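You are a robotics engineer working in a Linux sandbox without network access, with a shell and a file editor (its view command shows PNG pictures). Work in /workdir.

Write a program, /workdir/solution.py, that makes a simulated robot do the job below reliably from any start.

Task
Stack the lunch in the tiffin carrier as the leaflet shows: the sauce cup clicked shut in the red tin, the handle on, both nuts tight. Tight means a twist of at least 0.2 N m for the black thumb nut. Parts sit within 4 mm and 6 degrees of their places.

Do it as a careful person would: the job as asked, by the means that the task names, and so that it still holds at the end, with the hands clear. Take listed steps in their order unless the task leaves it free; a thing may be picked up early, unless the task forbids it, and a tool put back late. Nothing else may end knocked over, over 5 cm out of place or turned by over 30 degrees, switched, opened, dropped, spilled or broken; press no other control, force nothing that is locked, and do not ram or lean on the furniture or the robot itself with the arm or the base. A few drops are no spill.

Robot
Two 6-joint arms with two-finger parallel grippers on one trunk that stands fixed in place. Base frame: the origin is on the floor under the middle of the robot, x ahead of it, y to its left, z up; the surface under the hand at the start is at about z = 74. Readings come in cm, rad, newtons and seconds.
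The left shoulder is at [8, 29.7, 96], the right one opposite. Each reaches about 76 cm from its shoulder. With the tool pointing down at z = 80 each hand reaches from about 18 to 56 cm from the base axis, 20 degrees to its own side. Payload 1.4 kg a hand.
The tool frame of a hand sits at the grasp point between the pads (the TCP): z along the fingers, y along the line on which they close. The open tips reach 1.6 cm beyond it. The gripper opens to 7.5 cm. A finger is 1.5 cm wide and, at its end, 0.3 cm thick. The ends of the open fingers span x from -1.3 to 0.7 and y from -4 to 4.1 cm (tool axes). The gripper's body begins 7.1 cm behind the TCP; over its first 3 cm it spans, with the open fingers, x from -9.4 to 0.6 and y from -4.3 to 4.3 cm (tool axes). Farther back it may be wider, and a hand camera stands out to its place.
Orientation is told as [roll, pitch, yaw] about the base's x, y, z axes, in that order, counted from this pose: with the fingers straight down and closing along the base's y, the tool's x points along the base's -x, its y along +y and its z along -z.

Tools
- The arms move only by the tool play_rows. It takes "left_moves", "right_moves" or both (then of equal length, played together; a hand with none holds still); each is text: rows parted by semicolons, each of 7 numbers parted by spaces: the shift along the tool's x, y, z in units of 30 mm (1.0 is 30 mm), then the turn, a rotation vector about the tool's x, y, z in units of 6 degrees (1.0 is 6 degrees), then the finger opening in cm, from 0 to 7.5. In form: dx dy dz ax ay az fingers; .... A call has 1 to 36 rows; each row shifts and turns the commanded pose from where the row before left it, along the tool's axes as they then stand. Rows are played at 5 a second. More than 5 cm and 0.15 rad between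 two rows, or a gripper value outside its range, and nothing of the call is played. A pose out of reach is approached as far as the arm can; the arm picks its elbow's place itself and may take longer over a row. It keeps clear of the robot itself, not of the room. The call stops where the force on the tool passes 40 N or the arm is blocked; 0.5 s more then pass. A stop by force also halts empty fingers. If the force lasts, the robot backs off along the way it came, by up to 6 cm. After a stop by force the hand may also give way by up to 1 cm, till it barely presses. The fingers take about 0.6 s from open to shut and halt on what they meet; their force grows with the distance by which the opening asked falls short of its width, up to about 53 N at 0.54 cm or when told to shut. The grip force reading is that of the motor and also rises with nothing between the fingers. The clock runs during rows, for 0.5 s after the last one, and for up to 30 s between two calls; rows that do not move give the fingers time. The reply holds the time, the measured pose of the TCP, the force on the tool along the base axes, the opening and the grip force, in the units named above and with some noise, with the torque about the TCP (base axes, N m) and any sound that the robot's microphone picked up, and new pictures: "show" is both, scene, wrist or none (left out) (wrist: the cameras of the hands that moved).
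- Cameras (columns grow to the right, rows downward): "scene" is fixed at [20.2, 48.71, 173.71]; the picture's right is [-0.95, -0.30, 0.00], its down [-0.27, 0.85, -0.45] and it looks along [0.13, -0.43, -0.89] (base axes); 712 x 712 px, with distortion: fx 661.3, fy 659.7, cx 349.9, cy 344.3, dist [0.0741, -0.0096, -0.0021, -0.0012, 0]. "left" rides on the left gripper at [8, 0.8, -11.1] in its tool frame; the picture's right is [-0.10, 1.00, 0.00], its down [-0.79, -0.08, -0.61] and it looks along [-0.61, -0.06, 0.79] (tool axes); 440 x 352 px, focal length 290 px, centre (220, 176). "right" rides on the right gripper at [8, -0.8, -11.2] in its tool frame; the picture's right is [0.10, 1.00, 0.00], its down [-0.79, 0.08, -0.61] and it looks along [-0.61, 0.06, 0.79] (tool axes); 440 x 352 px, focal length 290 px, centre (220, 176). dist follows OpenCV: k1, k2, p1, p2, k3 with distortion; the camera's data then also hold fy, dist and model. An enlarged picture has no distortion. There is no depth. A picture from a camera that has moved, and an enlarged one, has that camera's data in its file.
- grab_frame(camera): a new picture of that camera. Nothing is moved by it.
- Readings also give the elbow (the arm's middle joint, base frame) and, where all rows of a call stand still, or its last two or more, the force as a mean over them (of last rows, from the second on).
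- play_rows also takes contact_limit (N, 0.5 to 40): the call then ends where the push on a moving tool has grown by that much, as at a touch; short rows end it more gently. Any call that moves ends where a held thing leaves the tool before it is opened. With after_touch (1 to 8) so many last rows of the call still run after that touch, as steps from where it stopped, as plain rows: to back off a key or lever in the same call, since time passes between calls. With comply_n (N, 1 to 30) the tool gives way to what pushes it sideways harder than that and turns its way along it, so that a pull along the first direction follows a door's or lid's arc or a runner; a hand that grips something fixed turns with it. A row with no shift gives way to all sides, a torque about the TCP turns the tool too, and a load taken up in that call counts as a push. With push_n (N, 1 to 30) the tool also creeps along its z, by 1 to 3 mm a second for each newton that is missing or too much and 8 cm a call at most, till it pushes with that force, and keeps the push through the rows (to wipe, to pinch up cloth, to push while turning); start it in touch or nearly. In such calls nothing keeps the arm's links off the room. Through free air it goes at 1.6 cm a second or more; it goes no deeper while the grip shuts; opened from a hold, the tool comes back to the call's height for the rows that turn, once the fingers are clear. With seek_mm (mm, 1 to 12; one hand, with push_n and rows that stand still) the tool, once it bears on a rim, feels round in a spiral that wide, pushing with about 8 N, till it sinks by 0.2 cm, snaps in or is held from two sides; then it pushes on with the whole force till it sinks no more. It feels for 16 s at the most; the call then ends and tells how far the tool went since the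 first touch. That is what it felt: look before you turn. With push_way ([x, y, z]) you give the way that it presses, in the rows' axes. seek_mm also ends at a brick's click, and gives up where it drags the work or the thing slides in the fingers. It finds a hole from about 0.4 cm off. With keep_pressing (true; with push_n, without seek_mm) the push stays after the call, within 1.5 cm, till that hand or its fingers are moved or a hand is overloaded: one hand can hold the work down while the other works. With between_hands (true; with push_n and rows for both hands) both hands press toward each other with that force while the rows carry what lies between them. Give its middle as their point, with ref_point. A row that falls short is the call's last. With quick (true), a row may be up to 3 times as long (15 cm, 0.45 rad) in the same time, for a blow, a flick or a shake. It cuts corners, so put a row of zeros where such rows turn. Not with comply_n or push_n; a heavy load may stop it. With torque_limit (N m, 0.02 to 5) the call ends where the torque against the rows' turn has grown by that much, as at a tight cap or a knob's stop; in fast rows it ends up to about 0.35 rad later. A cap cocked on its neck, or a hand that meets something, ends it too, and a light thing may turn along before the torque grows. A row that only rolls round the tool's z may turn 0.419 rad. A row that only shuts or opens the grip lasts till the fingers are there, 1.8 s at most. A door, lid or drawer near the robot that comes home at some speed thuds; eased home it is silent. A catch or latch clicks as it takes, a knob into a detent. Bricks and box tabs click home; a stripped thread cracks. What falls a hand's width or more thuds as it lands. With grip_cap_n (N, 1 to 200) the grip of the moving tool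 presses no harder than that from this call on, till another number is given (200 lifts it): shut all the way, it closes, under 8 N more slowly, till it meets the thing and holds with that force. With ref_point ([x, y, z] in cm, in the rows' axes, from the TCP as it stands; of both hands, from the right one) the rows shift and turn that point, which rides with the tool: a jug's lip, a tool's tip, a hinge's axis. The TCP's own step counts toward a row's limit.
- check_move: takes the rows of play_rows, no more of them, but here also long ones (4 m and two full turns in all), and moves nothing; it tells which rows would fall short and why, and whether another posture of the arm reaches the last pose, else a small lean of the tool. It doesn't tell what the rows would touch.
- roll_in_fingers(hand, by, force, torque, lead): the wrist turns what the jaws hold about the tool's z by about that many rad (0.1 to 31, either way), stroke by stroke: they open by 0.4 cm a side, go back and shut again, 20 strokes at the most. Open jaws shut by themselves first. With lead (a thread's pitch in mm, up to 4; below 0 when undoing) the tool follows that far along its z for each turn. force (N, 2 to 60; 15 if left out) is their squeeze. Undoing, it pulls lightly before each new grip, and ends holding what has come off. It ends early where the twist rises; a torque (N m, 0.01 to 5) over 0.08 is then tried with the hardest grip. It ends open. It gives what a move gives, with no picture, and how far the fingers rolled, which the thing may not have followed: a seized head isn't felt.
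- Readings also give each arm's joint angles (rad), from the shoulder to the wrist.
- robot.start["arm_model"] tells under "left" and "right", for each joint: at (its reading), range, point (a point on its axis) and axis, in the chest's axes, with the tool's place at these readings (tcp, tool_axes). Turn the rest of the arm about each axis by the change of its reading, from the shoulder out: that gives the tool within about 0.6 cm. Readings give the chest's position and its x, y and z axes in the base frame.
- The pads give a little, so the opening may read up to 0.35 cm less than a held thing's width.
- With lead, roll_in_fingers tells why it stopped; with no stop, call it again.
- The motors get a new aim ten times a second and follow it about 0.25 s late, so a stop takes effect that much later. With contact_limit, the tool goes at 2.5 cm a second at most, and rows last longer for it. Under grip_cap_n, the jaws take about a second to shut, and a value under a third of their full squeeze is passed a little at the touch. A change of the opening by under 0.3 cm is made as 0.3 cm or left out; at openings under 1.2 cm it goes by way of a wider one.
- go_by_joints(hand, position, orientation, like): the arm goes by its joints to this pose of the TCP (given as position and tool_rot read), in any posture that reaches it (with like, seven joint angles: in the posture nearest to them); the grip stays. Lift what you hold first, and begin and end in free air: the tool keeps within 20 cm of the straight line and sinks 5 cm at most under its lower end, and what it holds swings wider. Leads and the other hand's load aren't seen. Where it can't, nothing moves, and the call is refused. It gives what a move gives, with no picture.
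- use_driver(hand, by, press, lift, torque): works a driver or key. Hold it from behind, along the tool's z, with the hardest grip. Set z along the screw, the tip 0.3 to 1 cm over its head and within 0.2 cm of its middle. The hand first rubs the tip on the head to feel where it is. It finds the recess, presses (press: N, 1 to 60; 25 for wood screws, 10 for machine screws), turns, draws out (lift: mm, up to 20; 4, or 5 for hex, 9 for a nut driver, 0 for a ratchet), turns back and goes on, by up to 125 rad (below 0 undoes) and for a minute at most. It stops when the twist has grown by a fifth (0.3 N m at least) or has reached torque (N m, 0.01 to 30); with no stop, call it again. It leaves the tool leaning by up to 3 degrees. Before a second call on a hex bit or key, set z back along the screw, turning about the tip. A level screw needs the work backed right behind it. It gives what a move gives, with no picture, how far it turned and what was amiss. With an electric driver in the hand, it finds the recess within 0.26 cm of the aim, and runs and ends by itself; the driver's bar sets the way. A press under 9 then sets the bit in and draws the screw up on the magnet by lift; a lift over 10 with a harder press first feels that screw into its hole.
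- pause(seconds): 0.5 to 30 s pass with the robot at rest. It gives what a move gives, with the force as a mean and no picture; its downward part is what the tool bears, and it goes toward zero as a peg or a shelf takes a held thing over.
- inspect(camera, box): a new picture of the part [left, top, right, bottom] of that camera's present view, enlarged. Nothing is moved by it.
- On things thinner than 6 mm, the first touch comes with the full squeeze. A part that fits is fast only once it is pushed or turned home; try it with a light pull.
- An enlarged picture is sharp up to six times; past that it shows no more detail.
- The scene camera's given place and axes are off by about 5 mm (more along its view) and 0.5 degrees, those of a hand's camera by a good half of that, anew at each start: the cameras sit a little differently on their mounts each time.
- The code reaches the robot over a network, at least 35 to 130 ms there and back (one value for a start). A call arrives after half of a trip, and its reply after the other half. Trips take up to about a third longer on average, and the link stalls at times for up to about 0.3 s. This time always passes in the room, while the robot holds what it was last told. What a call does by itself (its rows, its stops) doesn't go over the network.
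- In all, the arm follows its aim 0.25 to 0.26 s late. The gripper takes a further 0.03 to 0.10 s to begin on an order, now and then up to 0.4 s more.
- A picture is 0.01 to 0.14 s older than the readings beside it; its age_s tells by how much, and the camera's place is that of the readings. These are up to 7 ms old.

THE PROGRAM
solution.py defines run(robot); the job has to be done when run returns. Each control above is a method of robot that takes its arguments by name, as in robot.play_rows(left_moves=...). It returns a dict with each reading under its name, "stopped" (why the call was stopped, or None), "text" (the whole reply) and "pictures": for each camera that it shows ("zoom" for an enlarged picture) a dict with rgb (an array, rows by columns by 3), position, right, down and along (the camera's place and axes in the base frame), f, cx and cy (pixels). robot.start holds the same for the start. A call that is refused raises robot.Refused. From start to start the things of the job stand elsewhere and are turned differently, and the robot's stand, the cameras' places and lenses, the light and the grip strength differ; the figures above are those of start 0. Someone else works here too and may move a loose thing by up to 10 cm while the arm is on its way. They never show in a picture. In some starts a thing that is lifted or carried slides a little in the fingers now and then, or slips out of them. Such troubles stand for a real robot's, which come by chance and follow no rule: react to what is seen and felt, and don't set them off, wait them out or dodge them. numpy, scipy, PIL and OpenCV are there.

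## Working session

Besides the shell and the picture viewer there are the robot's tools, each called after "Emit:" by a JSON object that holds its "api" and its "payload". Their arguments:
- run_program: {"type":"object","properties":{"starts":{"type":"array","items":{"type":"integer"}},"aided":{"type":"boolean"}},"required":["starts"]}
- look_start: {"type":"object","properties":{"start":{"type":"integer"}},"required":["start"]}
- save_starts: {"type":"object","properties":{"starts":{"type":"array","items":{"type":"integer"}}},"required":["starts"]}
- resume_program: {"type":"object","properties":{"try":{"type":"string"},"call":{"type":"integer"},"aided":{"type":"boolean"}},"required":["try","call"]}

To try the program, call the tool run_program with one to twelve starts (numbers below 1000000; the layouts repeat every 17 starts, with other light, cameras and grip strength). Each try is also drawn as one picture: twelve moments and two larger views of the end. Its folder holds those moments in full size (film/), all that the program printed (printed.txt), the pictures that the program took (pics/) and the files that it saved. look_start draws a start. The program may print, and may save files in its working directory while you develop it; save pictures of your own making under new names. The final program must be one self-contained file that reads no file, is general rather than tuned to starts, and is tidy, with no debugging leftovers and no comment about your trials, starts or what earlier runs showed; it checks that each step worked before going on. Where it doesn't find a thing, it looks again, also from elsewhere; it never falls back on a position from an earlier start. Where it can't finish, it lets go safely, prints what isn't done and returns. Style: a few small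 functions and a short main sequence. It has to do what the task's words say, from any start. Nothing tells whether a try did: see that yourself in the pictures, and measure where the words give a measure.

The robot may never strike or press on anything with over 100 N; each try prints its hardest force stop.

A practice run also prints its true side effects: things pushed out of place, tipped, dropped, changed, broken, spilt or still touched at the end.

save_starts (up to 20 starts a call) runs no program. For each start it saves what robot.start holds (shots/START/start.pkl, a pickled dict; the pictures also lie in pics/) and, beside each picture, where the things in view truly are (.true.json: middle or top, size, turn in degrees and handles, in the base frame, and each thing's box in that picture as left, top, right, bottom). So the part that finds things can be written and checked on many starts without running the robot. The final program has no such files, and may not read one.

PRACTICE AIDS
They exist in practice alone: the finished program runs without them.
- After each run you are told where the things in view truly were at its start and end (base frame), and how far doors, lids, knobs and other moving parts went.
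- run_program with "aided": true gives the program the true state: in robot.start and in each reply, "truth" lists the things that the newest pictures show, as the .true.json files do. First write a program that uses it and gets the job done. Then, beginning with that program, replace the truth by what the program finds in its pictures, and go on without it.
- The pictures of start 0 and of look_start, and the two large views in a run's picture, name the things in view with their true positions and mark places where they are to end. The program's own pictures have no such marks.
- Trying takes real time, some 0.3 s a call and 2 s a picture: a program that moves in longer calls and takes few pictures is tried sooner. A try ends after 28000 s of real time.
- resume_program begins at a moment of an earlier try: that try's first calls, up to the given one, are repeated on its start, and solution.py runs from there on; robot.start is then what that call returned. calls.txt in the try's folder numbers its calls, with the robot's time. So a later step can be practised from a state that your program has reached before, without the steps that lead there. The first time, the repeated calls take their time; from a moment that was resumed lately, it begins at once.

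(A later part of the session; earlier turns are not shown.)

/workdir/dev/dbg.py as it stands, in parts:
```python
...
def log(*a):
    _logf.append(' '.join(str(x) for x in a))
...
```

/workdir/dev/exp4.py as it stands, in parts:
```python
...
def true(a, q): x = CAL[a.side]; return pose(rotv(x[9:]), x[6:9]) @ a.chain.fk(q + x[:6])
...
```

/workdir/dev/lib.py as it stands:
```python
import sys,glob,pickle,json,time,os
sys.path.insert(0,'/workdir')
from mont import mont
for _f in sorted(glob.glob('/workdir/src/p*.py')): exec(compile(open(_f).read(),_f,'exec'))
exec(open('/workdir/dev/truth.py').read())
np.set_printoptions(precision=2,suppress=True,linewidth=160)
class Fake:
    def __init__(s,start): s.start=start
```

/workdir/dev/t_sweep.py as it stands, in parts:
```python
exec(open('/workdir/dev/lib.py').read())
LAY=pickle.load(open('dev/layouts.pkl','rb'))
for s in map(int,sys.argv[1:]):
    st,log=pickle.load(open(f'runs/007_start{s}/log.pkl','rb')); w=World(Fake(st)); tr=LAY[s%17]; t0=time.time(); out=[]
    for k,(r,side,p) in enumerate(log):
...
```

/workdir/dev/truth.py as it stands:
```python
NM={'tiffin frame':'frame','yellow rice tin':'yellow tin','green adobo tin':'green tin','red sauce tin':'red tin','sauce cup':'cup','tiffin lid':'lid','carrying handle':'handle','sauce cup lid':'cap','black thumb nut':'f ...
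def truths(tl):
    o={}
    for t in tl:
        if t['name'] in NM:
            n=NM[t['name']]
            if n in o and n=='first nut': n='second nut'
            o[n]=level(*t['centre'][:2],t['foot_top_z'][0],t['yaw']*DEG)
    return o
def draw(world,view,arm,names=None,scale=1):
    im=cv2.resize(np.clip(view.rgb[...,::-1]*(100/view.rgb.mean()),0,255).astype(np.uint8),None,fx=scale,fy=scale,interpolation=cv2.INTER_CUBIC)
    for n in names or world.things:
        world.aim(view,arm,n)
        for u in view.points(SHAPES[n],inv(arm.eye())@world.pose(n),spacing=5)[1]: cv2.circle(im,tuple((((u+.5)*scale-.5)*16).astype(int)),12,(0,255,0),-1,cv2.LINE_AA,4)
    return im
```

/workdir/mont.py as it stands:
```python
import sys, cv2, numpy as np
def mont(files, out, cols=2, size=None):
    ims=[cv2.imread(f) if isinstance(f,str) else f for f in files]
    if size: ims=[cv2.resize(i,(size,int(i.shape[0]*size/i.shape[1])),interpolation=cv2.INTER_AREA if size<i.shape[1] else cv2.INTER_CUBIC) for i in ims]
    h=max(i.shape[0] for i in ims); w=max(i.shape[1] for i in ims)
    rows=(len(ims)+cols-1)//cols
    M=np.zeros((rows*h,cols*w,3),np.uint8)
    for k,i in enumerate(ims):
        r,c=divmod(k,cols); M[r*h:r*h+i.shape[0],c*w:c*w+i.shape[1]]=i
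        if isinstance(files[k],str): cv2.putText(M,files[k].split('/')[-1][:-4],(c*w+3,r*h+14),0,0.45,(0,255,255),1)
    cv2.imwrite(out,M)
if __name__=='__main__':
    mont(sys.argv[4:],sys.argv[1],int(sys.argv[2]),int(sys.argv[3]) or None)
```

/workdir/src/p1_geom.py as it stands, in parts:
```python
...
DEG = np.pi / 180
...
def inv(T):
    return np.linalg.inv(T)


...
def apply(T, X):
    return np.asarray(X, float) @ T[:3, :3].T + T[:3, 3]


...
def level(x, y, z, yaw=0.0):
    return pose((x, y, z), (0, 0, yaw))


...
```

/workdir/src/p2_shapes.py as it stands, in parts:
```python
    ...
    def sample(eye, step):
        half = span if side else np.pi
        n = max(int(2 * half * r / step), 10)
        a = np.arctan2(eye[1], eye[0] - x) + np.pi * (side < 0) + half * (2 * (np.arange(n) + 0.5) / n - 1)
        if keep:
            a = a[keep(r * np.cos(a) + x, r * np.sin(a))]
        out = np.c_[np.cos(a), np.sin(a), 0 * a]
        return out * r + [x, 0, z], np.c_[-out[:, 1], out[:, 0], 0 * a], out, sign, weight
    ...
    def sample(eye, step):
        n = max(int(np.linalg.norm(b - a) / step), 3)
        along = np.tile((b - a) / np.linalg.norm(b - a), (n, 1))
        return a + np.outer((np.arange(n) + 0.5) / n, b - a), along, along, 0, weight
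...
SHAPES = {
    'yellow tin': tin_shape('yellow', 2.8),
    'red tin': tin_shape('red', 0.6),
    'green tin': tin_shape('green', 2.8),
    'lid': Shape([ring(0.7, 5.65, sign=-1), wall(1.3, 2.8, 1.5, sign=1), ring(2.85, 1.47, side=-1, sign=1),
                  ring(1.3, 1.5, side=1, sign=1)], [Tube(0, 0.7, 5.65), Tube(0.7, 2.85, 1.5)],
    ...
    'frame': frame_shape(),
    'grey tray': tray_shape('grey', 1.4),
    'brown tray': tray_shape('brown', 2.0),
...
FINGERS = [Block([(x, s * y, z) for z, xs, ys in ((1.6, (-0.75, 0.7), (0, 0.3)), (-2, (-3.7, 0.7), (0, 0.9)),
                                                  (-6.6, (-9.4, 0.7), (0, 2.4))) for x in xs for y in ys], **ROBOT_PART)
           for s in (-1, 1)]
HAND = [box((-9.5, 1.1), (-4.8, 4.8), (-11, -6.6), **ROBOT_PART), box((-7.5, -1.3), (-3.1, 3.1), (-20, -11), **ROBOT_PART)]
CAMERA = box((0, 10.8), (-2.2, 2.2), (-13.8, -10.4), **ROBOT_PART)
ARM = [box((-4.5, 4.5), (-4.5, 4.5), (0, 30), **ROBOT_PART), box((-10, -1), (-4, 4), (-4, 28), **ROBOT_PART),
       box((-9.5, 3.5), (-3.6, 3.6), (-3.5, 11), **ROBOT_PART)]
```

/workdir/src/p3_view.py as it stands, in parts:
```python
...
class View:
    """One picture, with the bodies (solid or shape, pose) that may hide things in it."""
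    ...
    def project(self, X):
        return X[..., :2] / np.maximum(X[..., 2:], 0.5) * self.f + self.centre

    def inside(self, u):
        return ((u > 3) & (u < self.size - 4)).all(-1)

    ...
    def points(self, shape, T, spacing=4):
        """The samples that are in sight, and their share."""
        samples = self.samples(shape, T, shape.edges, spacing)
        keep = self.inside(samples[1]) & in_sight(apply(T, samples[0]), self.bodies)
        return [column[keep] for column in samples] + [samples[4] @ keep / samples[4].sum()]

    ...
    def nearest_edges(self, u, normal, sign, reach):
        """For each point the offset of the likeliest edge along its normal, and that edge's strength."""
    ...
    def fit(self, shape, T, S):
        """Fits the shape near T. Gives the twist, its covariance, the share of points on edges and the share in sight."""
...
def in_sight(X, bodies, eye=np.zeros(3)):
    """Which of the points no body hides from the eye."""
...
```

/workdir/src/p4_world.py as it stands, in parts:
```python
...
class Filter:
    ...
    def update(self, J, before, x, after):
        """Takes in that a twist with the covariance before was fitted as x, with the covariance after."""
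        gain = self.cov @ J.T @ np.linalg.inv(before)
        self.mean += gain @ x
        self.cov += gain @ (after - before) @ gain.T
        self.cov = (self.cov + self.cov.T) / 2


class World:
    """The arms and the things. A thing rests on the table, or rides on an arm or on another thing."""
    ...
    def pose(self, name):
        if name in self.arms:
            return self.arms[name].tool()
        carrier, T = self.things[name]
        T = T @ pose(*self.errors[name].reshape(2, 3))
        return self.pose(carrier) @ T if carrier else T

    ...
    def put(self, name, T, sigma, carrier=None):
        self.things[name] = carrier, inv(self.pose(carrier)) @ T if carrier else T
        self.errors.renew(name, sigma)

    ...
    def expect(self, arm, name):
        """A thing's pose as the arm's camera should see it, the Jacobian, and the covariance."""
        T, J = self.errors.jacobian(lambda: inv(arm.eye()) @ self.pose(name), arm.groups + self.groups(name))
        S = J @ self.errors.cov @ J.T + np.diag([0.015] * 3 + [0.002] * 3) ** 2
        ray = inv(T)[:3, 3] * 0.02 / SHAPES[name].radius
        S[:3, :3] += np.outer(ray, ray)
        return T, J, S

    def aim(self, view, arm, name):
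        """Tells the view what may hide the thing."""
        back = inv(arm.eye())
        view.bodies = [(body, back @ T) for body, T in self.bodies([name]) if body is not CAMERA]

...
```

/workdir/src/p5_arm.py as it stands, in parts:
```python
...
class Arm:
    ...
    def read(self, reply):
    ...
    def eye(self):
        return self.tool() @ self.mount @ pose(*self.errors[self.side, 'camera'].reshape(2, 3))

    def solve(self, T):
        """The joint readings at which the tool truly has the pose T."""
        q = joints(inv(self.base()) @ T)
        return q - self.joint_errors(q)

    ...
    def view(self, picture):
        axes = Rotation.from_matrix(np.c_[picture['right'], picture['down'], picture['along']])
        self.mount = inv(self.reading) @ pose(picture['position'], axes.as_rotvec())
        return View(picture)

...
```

```bash
cd /workdir; cat > dev/ev.py <<'E'
exec(open('/workdir/dev/lib.py').read())
LAY=pickle.load(open('dev/layouts.pkl','rb'))
LAY[11]['grey tray']=level(50.1,14,74,-np.pi/2)
ALL=[*FINGERS,*HAND,CAMERA,*ARM,*SHAPES.values()]
def load(d): return pickle.load(open(d+'/fits.pkl','rb'))
def fview(f):
    v=View(f['pic']); v.bodies=[(ALL[i],T.astype(float)) for i,T in f['bodies']]; return v
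def fdraw(f,scale=1,r=None):
    v=fview(f); r=r or f['r']; x=r[0]
    im=cv2.resize(np.clip(v.rgb[...,::-1]*(100/v.rgb.mean()),0,255).astype(np.uint8),None,fx=scale,fy=scale,interpolation=cv2.INTER_CUBIC)
    for T,c in ((f['T'],(0,0,255)),(f['T']@pose(x[:3],x[3:]),(0,255,0))):
        for u in v.points(SHAPES[f['name']],T,spacing=7)[1]: cv2.circle(im,tuple((((u+.5)*scale-.5)*16).astype(int)),12,c,-1,cv2.LINE_AA,4)
    cv2.putText(im,f"{f['side'][0]}#{f['n']} {f['name']} {r[2]:.2f} {r[3]:.2f} {f.get('ok')}",(2,im.shape[0]-6),0,.5,(0,255,255),1); return im
E
python3 - <<'E'
exec(open('/workdir/dev/ev.py').read())
for d in sorted(glob.glob('runs/008_*')):
    s=int(d.split('start')[1]); P=pickle.load(open(d+'/poses.pkl','rb')); tr=LAY[s%17]
    print(s,{n[:7]:min(((P[n]-tr[m])[:3,3].round(1).tolist() for m in tr if SHAPES[m] is SHAPES[n]),key=np.linalg.norm) for n in P})
    print('   bad:',[l.split(' x ')[0][6:] for l in open(d+'/log.txt') if 'False' in l])
F=load('runs/008_start50'); print(len(F),[(f['n'],f['name'],round(f['r'][2],2),round(f['r'][3],2)) for f in F if f['name']=='yellow tin'])
ims=[fdraw(f) for f in F if f['name']=='yellow tin'][:4]
F=load('runs/008_start17'); ims+=[fdraw(f) for f in F if f['name']=='brown tray'][:4]
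mont(ims,'/tmp/m.png',4)
E
ls runs/008_start50/pics | head -50 | tr '\n' ' '
```

```text
17 {'red tin': [-0.8, 0.1, -0.2], 'brown t': [-0.9, 0.1, -0.7], 'lid': [-0.8, 0.2, 0.1], 'handle': [-1.0, 0.0, 0.3], 'yellow ': [-0.7, -0.6, 0.1], 'grey tr': [-0.6, -0.7, -0.3], 'green t': [-0.6, -0.7, -0.1], 'cap': [-0.6, -0.6, 0.1], 'cup': [-0.7, -0.6, 0.2], 'first n': [-0.6, -0.6, 0.0], 'second ': [-0.6, -0.6, 0.1], 'frame': [-0.6, -0.2, 0.0]}
   bad: ['l#20 handle False hits 0.50 share 0.32', 'l#22 handle False hits 0.48 share 0.38', 'l#36 handle False hits 0.43 share 0.26', 'r#48 green tin False hits 0.59 share 0.34']
39 {'red tin': [0.5, 0.8, 0.1], 'brown t': [0.3, 0.7, -0.8], 'lid': [0.3, 0.9, 0.3], 'handle': [0.4, 0.8, -0.2], 'yellow ': [0.0, 0.2, 0.2], 'grey tr': [-0.2, 0.1, -0.0], 'green t': [0.0, 0.2, 0.1], 'cap': [-0.2, 0.3, 0.2], 'cup': [-0.2, 0.4, -0.0], 'first n': [-0.1, 0.3, -0.1], 'second ': [-0.2, 0.3, 0.0], 'frame': [0.2, 0.4, 0.2]}
   bad: ['l#17 red tin False hits 0.33 share 0.51', 'l#17 handle False hits 0.42 share 0.39', 'l#19 lid False hits 0.37 share 0.36', 'l#19 handle False hits 0.40 share 0.57', 'l#21 lid False hits 0.44 share 0.33', 'l#21 handle False hits 0.41 share 0.41', 'l#23 lid False hits 0.46 share 0.24', 'l#23 handle False hits 0.51 share 0.52', 'r#25 grey tray False hits 0.57 share 0.65', 'l#28 handle False hits 0.48 share 0.54', 'l#30 handle False hits 0.48 share 0.55', 'r#34 handle False hits 0.28 share 0.61']
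45 {'red tin': [-1.2, -0.5, 0.0], 'brown t': [-1.3, -0.7, -0.9], 'lid': [-1.4, -0.7, 0.4], 'handle': [-1.1, -0.8, 0.1], 'yellow ': [-0.5, -0.8, 0.1], 'grey tr': [-0.7, -1.0, 0.1], 'green t': [-0.5, -1.1, 0.0], 'cap': [-0.1, -0.9, 0.0], 'cup': [-0.1, -0.6, 0.1], 'first n': [-0.1, -1.2, -0.0], 'second ': [-0.2, -1.2, 0.0], 'frame': [-0.8, -0.7, 0.1]}
   bad: ['r#34 handle False hits 0.52 share 0.52', 'r#34 cap False hits 0.56 share 0.69']
48 {'red tin': [0.0, -0.3, 0.1], 'brown t': [-0.3, -0.6, -0.3], 'lid': [-0.2, -0.4, 0.5], 'handle': [0.2, -0.5, -0.1], 'yellow ': [0.6, -0.2, -0.1], 'grey tr': [0.8, -0.3, -0.1], 'green t': [0.7, -0.3, -0.1], 'cap': [0.8, -0.2, 0.1], 'cup': [0.7, -0.2, 0.1], 'first n': [0.8, -0.2, 0.0], 'second ': [0.8, -0.2, 0.1], 'frame': [0.5, -0.4, 0.0]}
   bad: ['l#14 handle False hits 0.34 share 0.37', 'l#16 handle False hits 0.26 share 0.35', 'l#18 handle False hits 0.35 share 0.37', 'l#20 handle False hits 0.32 share 0.37', 'l#22 handle False hits 0.40 share 0.37', 'l#24 handle False hits 0.37 share 0.37', 'r#26 lid False hits 0.59 share 0.93']
49 {'red tin': [-0.3, 0.4, 0.2], 'brown t': [-0.3, 0.1, -0.7], 'lid': [-0.4, 0.1, 0.5], 'handle': [0.0, 0.3, -0.3], 'yellow ': [0.8, -1.1, -0.0], 'grey tr': [1.0, -1.1, -0.2], 'green t': [0.9, -1.3, -0.1], 'cap': [1.0, -1.1, 0.1], 'cup': [0.9, -1.0, 0.1], 'first n': [1.0, -1.1, 0.1], 'second ': [0.9, -1.2, 0.1], 'frame': [0.4, -1.2, 0.3]}
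   bad: ['l#22 handle False hits 0.43 share 0.35', 'l#34 handle False hits 0.52 share 0.37', 'r#43 cup False hits 0.54 share 1.00']
50 {'red tin': [0.5, 0.5, 0.1], 'brown t': [-0.5, 0.3, -0.4], 'lid': [0.4, 0.0, 0.4], 'handle': [1.1, 0.2, -0.0]}
   bad: ['l#12 handle False hits 0.49 share 0.42', 'l#13 red tin False hits 0.32 share 0.20', 'l#13 handle False hits 0.31 share 0.40', 'l#17 brown tray False hits 0.20 share 0.39', 'l#17 lid False hits 0.14 share 0.23', 'l#17 handle False hits 0.33 share 0.61', 'l#19 brown tray False hits 0.07 share 0.26', 'l#19 handle False hits 0.46 share 0.26', 'l#24 red tin False hits 0.13 share 0.56', 'l#24 brown tray False hits 0.08 share 0.33', 'l#24 lid False hits 0.21 share 0.25', 'l#24 handle False hits 0.48 share 0.46']
50 [(12, 'yellow tin', np.float64(0.51), np.float64(0.93)), (15, 'yellow tin', np.float64(0.55), np.float64(0.87)), (16, 'yellow tin', np.float64(0.43), np.float64(0.86)), (18, 'yellow tin', np.float64(0.45), np.float64(0.9)), (19, 'yellow tin', np.float64(0.64), np.float64(0.56)), (20, 'yellow tin', np.float64(0.51), np.float64(0.58)), (22, 'yellow tin', np.float64(0.73), np.float64(0.51)), (22, 'yellow tin', np.float64(0.18), np.float64(0.61)), (23, 'yellow tin', np.float64(0.55), np.float64(0.5))]
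000_left.json 000_left.png 000_right.json 000_right.png 000_scene.json 000_scene.png 005_right.json 005_right.png 006_zoom.json 006_zoom.png 007_right.json 007_right.png 009_zoom.json 009_zoom.png 010_right.json 010_right.png 011_zoom.json 011_zoom.png 012_right.json 012_right.png 013_zoom.json 013_zoom.png 018_left.json 018_left.png 020_left.json 020_left.png 022_left.json 022_left.png 025_left.json 025_left.png 027_left.json 027_left.png 028_zoom.json 028_zoom.png 031_left.json 031_left.png 033_left.json 033_left.png 036_left.json 036_left.png 037_zoom.json 037_zoom.png 040_left.json 040_left.png 042_left.json 042_left.png 043_zoom.json 043_zoom.png 046_left.json 046_left.png 
```

View /tmp/m.png

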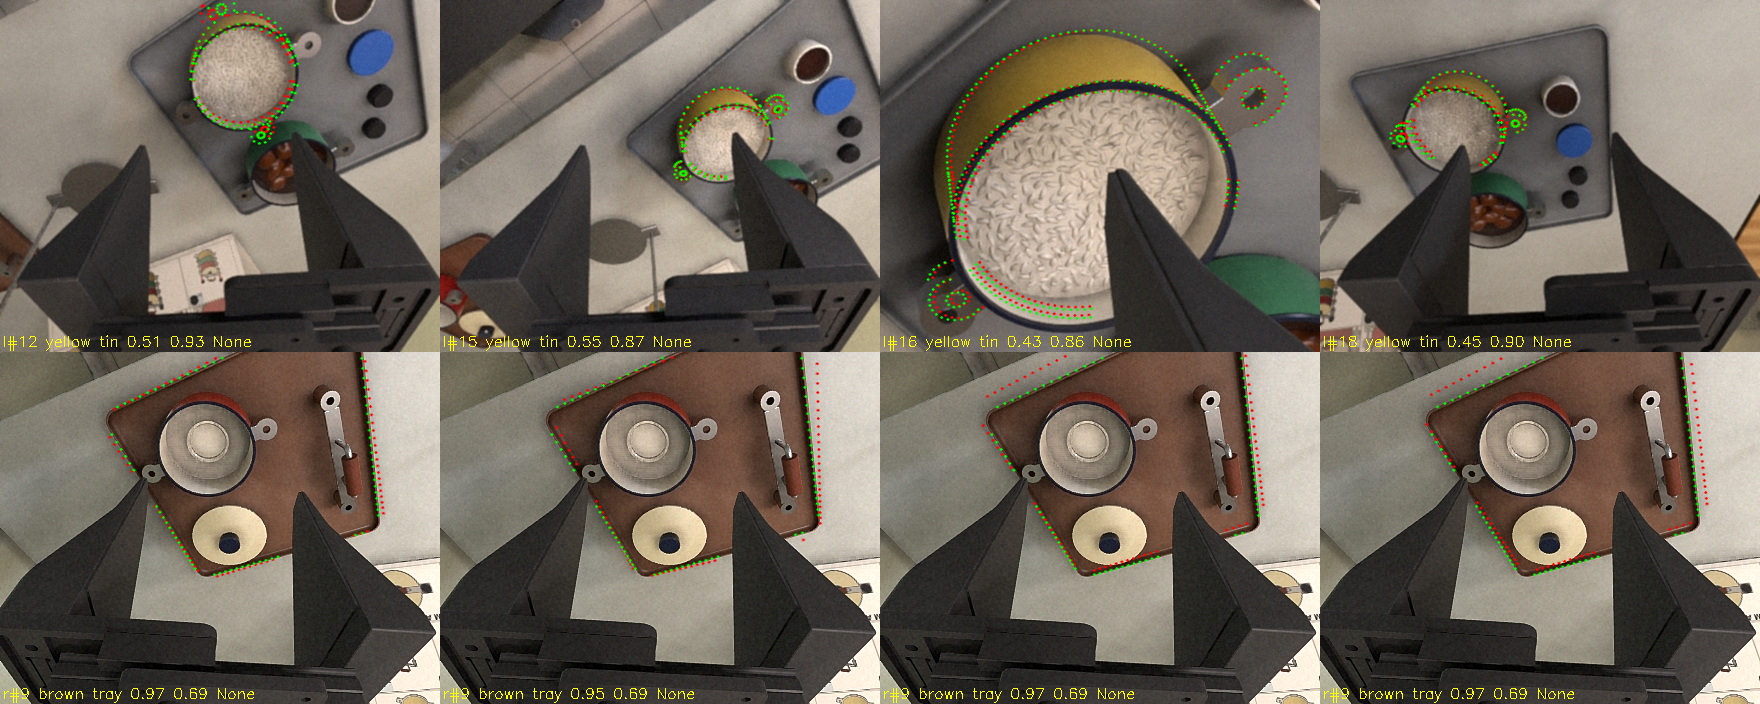

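```bash
cd /workdir; head -24 runs/008_start50/log.txt | cut -c1-130; python3 - <<'E'
import json
for s in (0,5,14,16):
    print({t['name']:(t['size'],t['foot_top_z']) for t in json.load(open(f'/workdir/shots/{s}/pics/000_scene.true.json'))['things'] if 'tray' in t['name'] or 'lid' in t['name']})
E
cat dev/geo.py | head -60; ls runs/005_start13/*.png runs/002_start7/*.png | tr '\n' ' '
```

```text
  see r#4 red tin True hits 0.95 share 0.98 x [ 0.22  0.49 -0.65  0.03 -0.01 -0.01]
  see r#5 red tin True hits 0.95 share 0.98 x [-0.02  0.01  0.04  0.   -0.   -0.  ]
  see r#6 brown tray True hits 0.90 share 0.61 x [ 0.07  0.1  -0.26  0.    0.    0.01]
  see r#7 red tin True hits 0.96 share 0.98 x [-0.01  0.    0.03  0.   -0.    0.  ]
  see r#7 brown tray True hits 0.90 share 0.61 x [-0.   -0.06 -0.04 -0.    0.    0.  ]
  see r#8 lid True hits 0.89 share 1.00 x [-0.14  0.01  0.23  0.    0.   -0.  ]
  see r#9 red tin True hits 0.97 share 0.98 x [-0.01  0.    0.01  0.   -0.    0.  ]
  see r#9 brown tray True hits 0.89 share 0.61 x [-0.   -0.03 -0.02 -0.    0.    0.  ]
  see r#9 lid True hits 0.93 share 1.00 x [-0.13  0.01  0.16 -0.   -0.   -0.  ]
  see r#10 handle True hits 0.95 share 1.00 x [-0.02  0.02 -0.    0.    0.   -0.  ]
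  see l#11 handle True hits 0.61 share 0.22 x [ 5.17 -0.64 -5.87 -0.05 -0.09 -0.05]
  see l#12 handle False hits 0.49 share 0.42 x [ 0.02  0.04 -0.05 -0.01  0.   -0.  ]
  see l#13 red tin False hits 0.32 share 0.20 x [ 0.05  0.12  0.24 -0.   -0.   -0.  ]
  see l#13 handle False hits 0.31 share 0.40 x [-0.25  0.01 -0.15  0.   -0.   -0.01]
  see l#17 brown tray False hits 0.20 share 0.39 x [ 0.43 -0.15  0.14 -0.01  0.    0.01]
  see l#17 lid False hits 0.14 share 0.23 x [-0.45  0.26 -0.74  0.01  0.01 -0.01]
  see l#17 handle False hits 0.33 share 0.61 x [ 0.25  0.19 -0.06  0.   -0.   -0.01]
  see l#19 brown tray False hits 0.07 share 0.26 x [ 0.62  0.06 -0.17  0.01  0.    0.  ]
  see l#19 handle False hits 0.46 share 0.26 x [ 0.17 -0.23  0.    0.   -0.    0.  ]
  see l#24 red tin False hits 0.13 share 0.56 x [-0.18  0.2   0.25 -0.    0.    0.  ]
  see l#24 brown tray False hits 0.08 share 0.33 x [ 0.03  0.02  0.16 -0.   -0.   -0.  ]
  see l#24 lid False hits 0.21 share 0.25 x [ 0.36  0.22 -0.12  0.01 -0.   -0.  ]
  see l#24 handle False hits 0.48 share 0.46 x [-0.38 -0.74  0.36 -0.    0.   -0.01]
{'tiffin lid': ([11.3, 11.3, 3.0], [74.4, 77.4]), 'sauce cup lid': ([4.8, 4.8, 1.1], [74.4, 75.5]), 'brown tray': ([29.0, 29.0, 2.0], [74.0, 76.0]), 'grey tray': ([29.0, 29.0, 1.4], [74.0, 75.4])}
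{'tiffin lid': ([11.3, 11.3, 3.0], [74.4, 77.4]), 'sauce cup lid': ([4.8, 4.8, 1.1], [74.4, 75.5]), 'brown tray': ([29.0, 29.0, 2.0], [74.0, 76.0]), 'grey tray': ([29.0, 29.0, 1.4], [74.0, 75.4])}
{'tiffin lid': ([11.3, 11.3, 3.0], [74.4, 77.4]), 'sauce cup lid': ([4.8, 4.8, 1.1], [74.4, 75.5]), 'brown tray': ([29.0, 29.0, 2.0], [74.0, 76.0]), 'grey tray': ([29.0, 29.0, 1.4], [74.0, 75.4])}
{'tiffin lid': ([11.3, 11.3, 3.0], [74.4, 77.4]), 'sauce cup lid': ([4.8, 4.8, 1.1], [74.4, 75.5]), 'brown tray': ([29.0, 29.0, 2.0], [74.0, 76.0]), 'grey tray': ([29.0, 29.0, 1.4], [74.0, 75.4])}
import sys; sys.path.insert(0,'/workdir/dev')
from kin import *
import cv2, json, pickle
from scipy.optimize import least_squares
from scipy.ndimage import map_coordinates
def loadpic(base):
    p={k:(np.array(v) if isinstance(v,list) else v) for k,v in json.load(open(base+'.json')).items()}
    p['rgb']=cv2.imread(base+'.png')[...,::-1].copy(); return p
def campose(p): return pose(Rot.from_matrix(np.c_[p['right'],p['down'],p['along']]).as_matrix(),p['position'])
def prj(p,M,X):
    Y=X@M[:3,:3].T+M[:3,3]
    return Y[:,:2]/Y[:,2:]*p['f']+[p['cx'],p['cy']]
def circ(x,y,z,r,n=60,a0=0,a1=2*np.pi):
    a=np.linspace(a0,a1,n,endpoint=False)
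    return np.c_[x+r*np.cos(a),y+r*np.sin(a),np.full(n,z)],np.c_[-np.sin(a),np.cos(a),0*a]
def seg(a,b,n=20):
    a,b=np.array(a,float),np.array(b,float); t=(np.arange(n)+.5)/n
    return a+np.outer(t,b-a),np.tile((b-a)/np.linalg.norm(b-a),(n,1))
def sil(x,y,z0,z1,r,c,n=12):
    d=np.array([c[0]-x,c[1]-y]); a=np.arctan2(d[1],d[0]); b=np.arccos(min(r/np.linalg.norm(d),1))
    o=[seg([x+r*np.cos(t),y+r*np.sin(t),z0],[x+r*np.cos(t),y+r*np.sin(t),z1],n) for t in (a-b,a+b)]
    return np.vstack([o[0][0],o[1][0]]),np.vstack([o[0][1],o[1][1]])
def near(x,y,z,r,c,n=40,far=False,w=1.4):
    a=np.arctan2(c[1]-y,c[0]-x)+(np.pi if far else 0); return circ(x,y,z,r,n,a-w,a+w)
def search(p,M,X,Tn,rng):
    if 'lab' not in p: p['lab']=cv2.GaussianBlur(np.sqrt(p['rgb'].astype(np.float32)),(0,0),0.8)
    u=prj(p,M,X); t=prj(p,M,X+.01*Tn)-u; t/=np.linalg.norm(t,axis=1)[:,None]; n=t[:,::-1]*[1,-1]
    s=np.arange(-rng-1,rng+1.01,0.5); P=0
    for o in (-2,-1,0,1,2):
        g=(u[:,None]+n[:,None]*s[None,:,None]+o*t[:,None]).astype(np.float32)
        P=P+cv2.remap(p['lab'],g[...,0],g[...,1],cv2.INTER_LINEAR,borderMode=cv2.BORDER_REPLICATE)
    G=np.linalg.norm(P[:,2:]-P[:,:-2],axis=2)/5; s=s[1:-1]
    k=np.clip(G.argmax(1),1,len(s)-2); i=np.arange(len(k)); a,b,c=G[i,k-1],G[i,k],G[i,k+1]
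    d=s[k]+.5*np.clip((a-c)/(2*(a-2*b+c)-1e-9),-.5,.5)
    h,w=p['rgb'].shape[:2]; ok=(u>3).all(1)&(u[:,0]<w-3)&(u[:,1]<h-3)&(b>0.12)&(k>1)&(k<len(s)-2)
    return u+n*d[:,None],n,ok
def fitgeo(model,par,free,views,out,ranges=(14,9,6,4,3,2.5,2)):
    """views: list of (pic, x,y,z,yaw). per view free x,y,yaw"""
    x=np.r_[[par[k] for k in free],np.zeros(3*len(views))]
    def state(x):
        P=dict(par); P.update(zip(free,x)); o=[]
        for j,(p,a,b,z,yaw) in enumerate(views):
            d=x[len(free)+3*j:][:3]; M=inv(campose(p))@pose(rotv([0,0,np.radians(yaw)+d[2]]),[a+d[0],b+d[1],z])
            E=model(P,inv(M)[:3,3],j); o.append((p,M,np.vstack([e[0] for e in E]),np.vstack([e[1] for e in E])))
        return P,o
    for j in range(len(views)):
        best=None; p,M,X,Tn=state(x)[1][j]; search(p,M,X,Tn,2)
        gx,gy=[cv2.Sobel(p['lab'],cv2.CV_32F,*o) for o in ((1,0),(0,1))]; u=prj(p,M,X); t=prj(p,M,X+.01*Tn)-u; t/=np.linalg.norm(t,axis=1)[:,None]
        h,w=gx.shape[:2]
        for du in range(-80,81,2):
            for dv in range(-80,81,2):
                a=np.clip(u[:,0]+du,0,w-1).astype(int); b=np.clip(u[:,1]+dv,0,h-1).astype(int)
                s=np.sqrt(np.linalg.norm(gx[b,a]*t[:,1:]-gy[b,a]*t[:,:1],axis=1)).sum()
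                if best is None or s>best[0]: best=(s,du,dv)
        z=M[2,3]; dC=np.array([best[1],best[2],0])*z/p['f']; C=campose(p); 
        p['position']=p['position']-C[:3,:3]@dC
    for r in ranges:
        S=[search(*v,r) for v in state(x)[1]]
        def res(y): return np.concatenate([(((prj(p,M,X)-u)*n).sum(1))[ok] for (p,M,X,_),(u,n,ok) in zip(state(y)[1],S)]+[(y-x)*.3])
        x=least_squares(res,x,loss='cauchy',f_scale=max(r/4,.5)).x
runs/002_start7/film.png runs/002_start7/z_frame.png runs/002_start7/z_green.png runs/002_start7/z_handle.png runs/002_start7/z_l1.png runs/002_start7/z_l2.png runs/002_start7/z_l3.png runs/002_start7/z_l4.png runs/002_start7/z_l5.png runs/002_start7/z_l6.png runs/002_start7/z_leaf.png runs/002_start7/z_lid.png runs/002_start7/z_red.png runs/002_start7/z_small.png runs/002_start7/z_tin.png runs/005_start13/film.png runs/005_start13/p000_yellow_rice_tin.png runs/005_start13/p001_green_adobo_tin.png runs/005_start13/p002_sauce_cup.png runs/005_start13/p003_sauce_cup_lid.png runs/005_start13/p004_black_thumb_nut.png runs/005_start13/p005_tiffin_frame.png runs/005_start13/p006_carrying_handle.png runs/005_start13/p007_tiffin_lid.png runs/005_start13/p008_hand.png runs/005_start13/p009_fing.png runs/005_start13/p010_hand.png runs/005_start13/p011_fing.png runs/005_start13/p012_hand.png runs/005_start13/p013_fing.png runs/005_start13/p014_hand.png runs/005_start13/p015_fing.png 
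```

```bash
cd /workdir; python3 - <<'E'
exec(open('/workdir/dev/ev.py').read())
ims=[cv2.resize(cv2.imread('runs/005_start13/p007_tiffin_lid.png')[70:640],(440,352)),cv2.resize(cv2.imread('runs/005_start13/p005_tiffin_frame.png')[142:],(440,352))]
for d in ('008_start17','008_start48'):
    F=load('runs/'+d)
    for n in ('lid','frame','cup','first nut','cap'):
        c=[f for f in F if f['name']==n and f.get('ok') and f['pic']['f']>400]
        if c and len(ims)<12: ims.append(fdraw(c[0]))
mont(ims,'/tmp/m.png',4)
E
```

```text
(no output)
```

View /tmp/m.png

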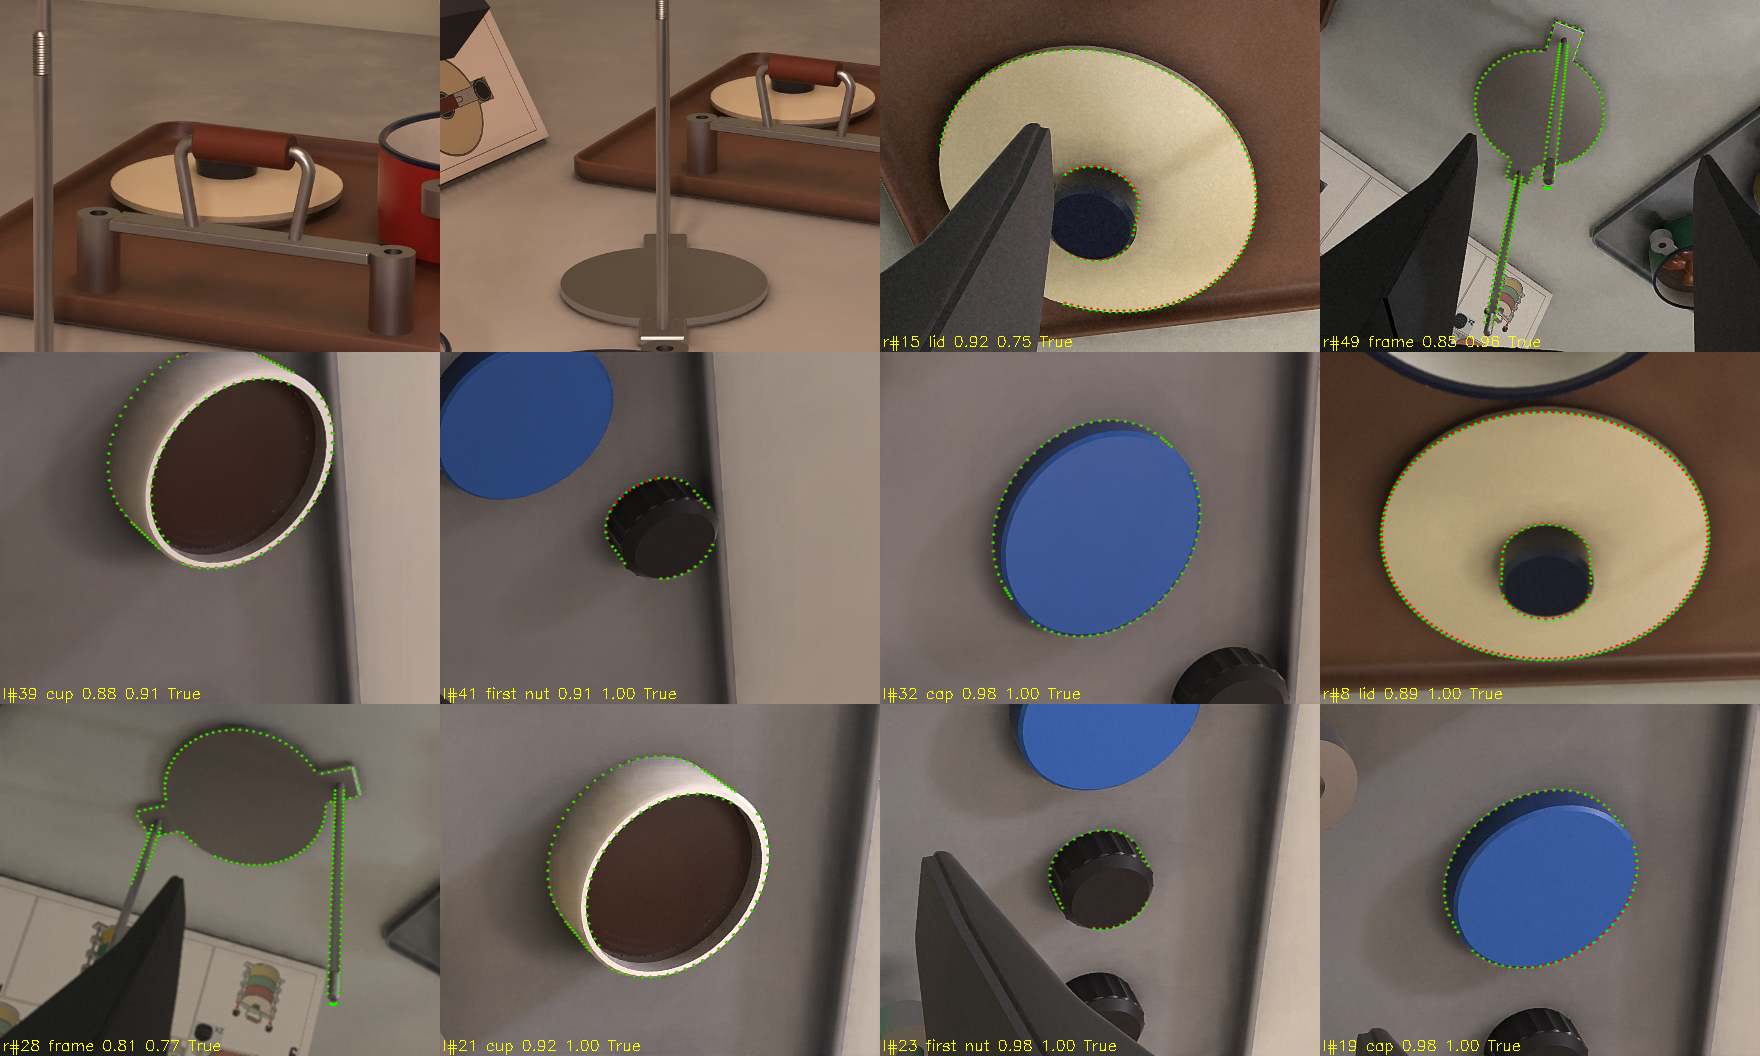

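```bash
cd /workdir; cat > dev/t_geo.py <<'E'
exec(open('/workdir/dev/ev.py').read())
from collections import defaultdict
D=defaultdict(list); cal=[]
for s in range(17,29):
    st,log=pickle.load(open(f'runs/007_start{s}/log.pkl','rb')); w=World(Fake(st)); tr=LAY[s%17]
    for n,T in tr.items(): w.put(n,T,np.array([.04,.04,.02,.001,.001,.006]))
    for rep in range(2):
      for k,(r,side,p) in enumerate(log):
        for a in w.arms.values(): a.read(r)
        arm=w.arms[side]; v=arm.view(p)
        for n in ('yellow tin','red tin','green tin','cap','handle','frame'):
            w.aim(v,arm,n); T,J,S=w.expect(arm,n); x,c,h,sh=v.fit(SHAPES[n],T,S)
            if h>.72 and sh>.55: w.errors.update(J,S,x,c)
        if rep==0: continue
        for n in tr:
            w.aim(v,arm,n); T=inv(arm.eye())@w.pose(n); sh=SHAPES[n]
            for j,e in enumerate(sh.edges):
                X,al,out,sg,wt=sh.sample([e],inv(T)[:3,3],.5)
                if 'tray' in n: out=np.sign(X)*(np.abs(X)>14.3)*[1,1,0]
                u=v.project(apply(T,X)); k2=v.inside(u)&in_sight(apply(T,X),v.bodies)
                if k2.sum()<3: continue
                X,al,out,sg,u=X[k2],al[k2],out[k2],sg[k2],u[k2]
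                t=v.project(apply(T,X+.01*al))-u; nr=t[:,::-1]*[1,-1]/np.linalg.norm(t,axis=1)[:,None]
                Jr=((v.project(apply(T,X+.01*out))-u)*nr).sum(1)*100; Jz=((v.project(apply(T,X+[0,0,.01]))-u)*nr).sum(1)*100
                d,g=v.nearest_edges(u,nr,sg*np.sign(Jr),4 if 'tray' in n or n=='lid' else 2.5); m=g>.25
                key=n.split()[-1] if 'tray' not in n else n
                if 'tray' in n:
                    near=(out@inv(T)[:3,3]>14.5)
                    for q in (0,1): D[key,q].append(np.c_[Jr,Jz,d][m&(near==q)])
                else: D[key,j].append(np.c_[Jr,Jz,d][m])
    cal.append([np.r_[w.errors[a,'base'][:3],w.errors[a,'base'][3:]/DEG,w.errors[a,'offsets']/DEG,w.errors[a,'sag']/DEG,w.errors[a,'camera'][:3],w.errors[a,'camera'][3:]/DEG] for a in w.arms])
for key in sorted(D):
    A=np.vstack(D[key]); x=np.zeros(2)
    if len(A)<50: continue
    for i in range(20):
        wt=1/(1+((A[:,2]-A[:,:2]@x)/.5)**2); H=A[:,:2].T@(A[:,:2]*wt[:,None])+np.eye(2)*len(A)*.2; x=np.linalg.solve(H,A[:,:2].T@(wt*A[:,2]))
    print(key,len(A),'dr,dz',x,'res',np.median(np.abs(A[:,2]-A[:,:2]@x)).round(2))
cal=np.array(cal); print(cal.mean(0)); print(cal.std(0))
E
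python3 dev/t_geo.py
```

```text
('brown tray', 0) 4804 dr,dz [-0.12 -0.54] res 0.42
('brown tray', 1) 3152 dr,dz [-0.04 -0.2 ] res 0.44
('cap', 0) 637 dr,dz [ 0.   -0.05] res 0.09
('cap', 1) 287 dr,dz [-0.02 -0.  ] res 0.16
('cap', 2) 627 dr,dz [-0.01  0.05] res 0.11
('cup', 0) 336 dr,dz [0.01 0.11] res 0.3
('cup', 1) 310 dr,dz [-0.04  0.1 ] res 0.32
('cup', 2) 236 dr,dz [ 0.02 -0.  ] res 0.54
('cup', 3) 202 dr,dz [0.01 0.11] res 0.45
('frame', 0) 4728 dr,dz [ 0.06 -0.01] res 0.33
('frame', 1) 4174 dr,dz [-0.02 -0.  ] res 0.26
('frame', 2) 306 dr,dz [-0.01  0.  ] res 0.17
('frame', 3) 264 dr,dz [-0.   -0.01] res 0.34
('frame', 4) 272 dr,dz [-0.    0.05] res 0.66
('frame', 5) 299 dr,dz [0.   0.05] res 0.53
('frame', 6) 3929 dr,dz [-0.02 -0.  ] res 0.25
('frame', 7) 337 dr,dz [-0.   -0.02] res 0.23
('frame', 8) 277 dr,dz [0.   0.01] res 0.37
('frame', 9) 249 dr,dz [0.   0.05] res 0.53
('frame', 10) 286 dr,dz [-0.    0.05] res 0.45
('grey tray', 0) 5057 dr,dz [-0.08  0.02] res 0.31
('grey tray', 1) 4025 dr,dz [-0.01 -0.05] res 0.54
('handle', 0) 801 dr,dz [-0.04  0.04] res 0.3
('handle', 1) 1058 dr,dz [-0.    0.01] res 0.23
('handle', 2) 1120 dr,dz [-0.   -0.11] res 0.39
('handle', 3) 480 dr,dz [-0.1  0. ] res 0.2
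('handle', 4) 420 dr,dz [-0.01  0.02] res 0.18
('handle', 5) 413 dr,dz [-0.05  0.  ] res 0.42
('handle', 6) 451 dr,dz [-0.04 -0.  ] res 0.17
('handle', 7) 620 dr,dz [-0.1   0.01] res 0.27
('handle', 8) 549 dr,dz [-0.06 -0.  ] res 0.29
('handle', 9) 389 dr,dz [-0.04 -0.  ] res 0.31
('handle', 10) 521 dr,dz [-0.07 -0.01] res 0.28
('lid', 0) 3081 dr,dz [0.04 0.15] res 0.3
('lid', 1) 269 dr,dz [-0.02  0.  ] res 0.45
('lid', 2) 428 dr,dz [ 0.05 -0.07] res 0.36
('lid', 3) 454 dr,dz [-0.1   0.18] res 0.3
('nut', 0) 1123 dr,dz [ 0.01 -0.05] res 0.19
('nut', 1) 690 dr,dz [0.01 0.  ] res 0.38
('nut', 2) 1195 dr,dz [-0.06  0.07] res 0.25
('tin', 0) 4083 dr,dz [ 0.03 -0.02] res 0.18
('tin', 1) 4218 dr,dz [ 0.03 -0.04] res 0.13
('tin', 2) 4591 dr,dz [-0.01  0.02] res 0.2
('tin', 3) 4296 dr,dz [-0.   -0.03] res 0.12
('tin', 4) 1988 dr,dz [ 0.01 -0.  ] res 0.47
('tin', 5) 4161 dr,dz [0.   0.03] res 0.2
('tin', 6) 1429 dr,dz [-0.08  0.  ] res 0.2
('tin', 7) 1201 dr,dz [ 0.   -0.03] res 0.16
('tin', 8) 728 dr,dz [-0.02  0.02] res 0.16
('tin', 9) 1491 dr,dz [-0.08 -0.01] res 0.17
('tin', 10) 1248 dr,dz [-0.01 -0.02] res 0.2
('tin', 11) 913 dr,dz [-0.04 -0.04] res 0.19
[[-0.07  0.05 -0.26  0.32 -0.57  0.01  0.06 -0.23 -0.08  0.17  0.07 -1.02  0.37  0.    0.24  0.02  0.15 -0.06 -0.19 -0.19 -0.2 ]
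 [ 0.21  0.01 -0.1  -0.06 -0.38 -0.03 -0.29  0.28  0.14  0.73 -0.36 -0.54  0.14  0.07  0.31  0.02  0.15 -0.06 -0.2  -0.02 -0.05]]
[[0.59 0.17 0.18 0.11 0.16 0.04 0.43 0.28 0.63 1.2  1.66 1.4  0.15 0.06 0.11 0.06 0.13 0.17 0.12 0.14 0.1 ]
 [0.51 0.25 0.21 0.21 0.16 0.05 0.48 0.33 0.6  1.09 1.58 1.71 0.09 0.06 0.11 0.08 0.14 0.14 0.12 0.13 0.11]]
```

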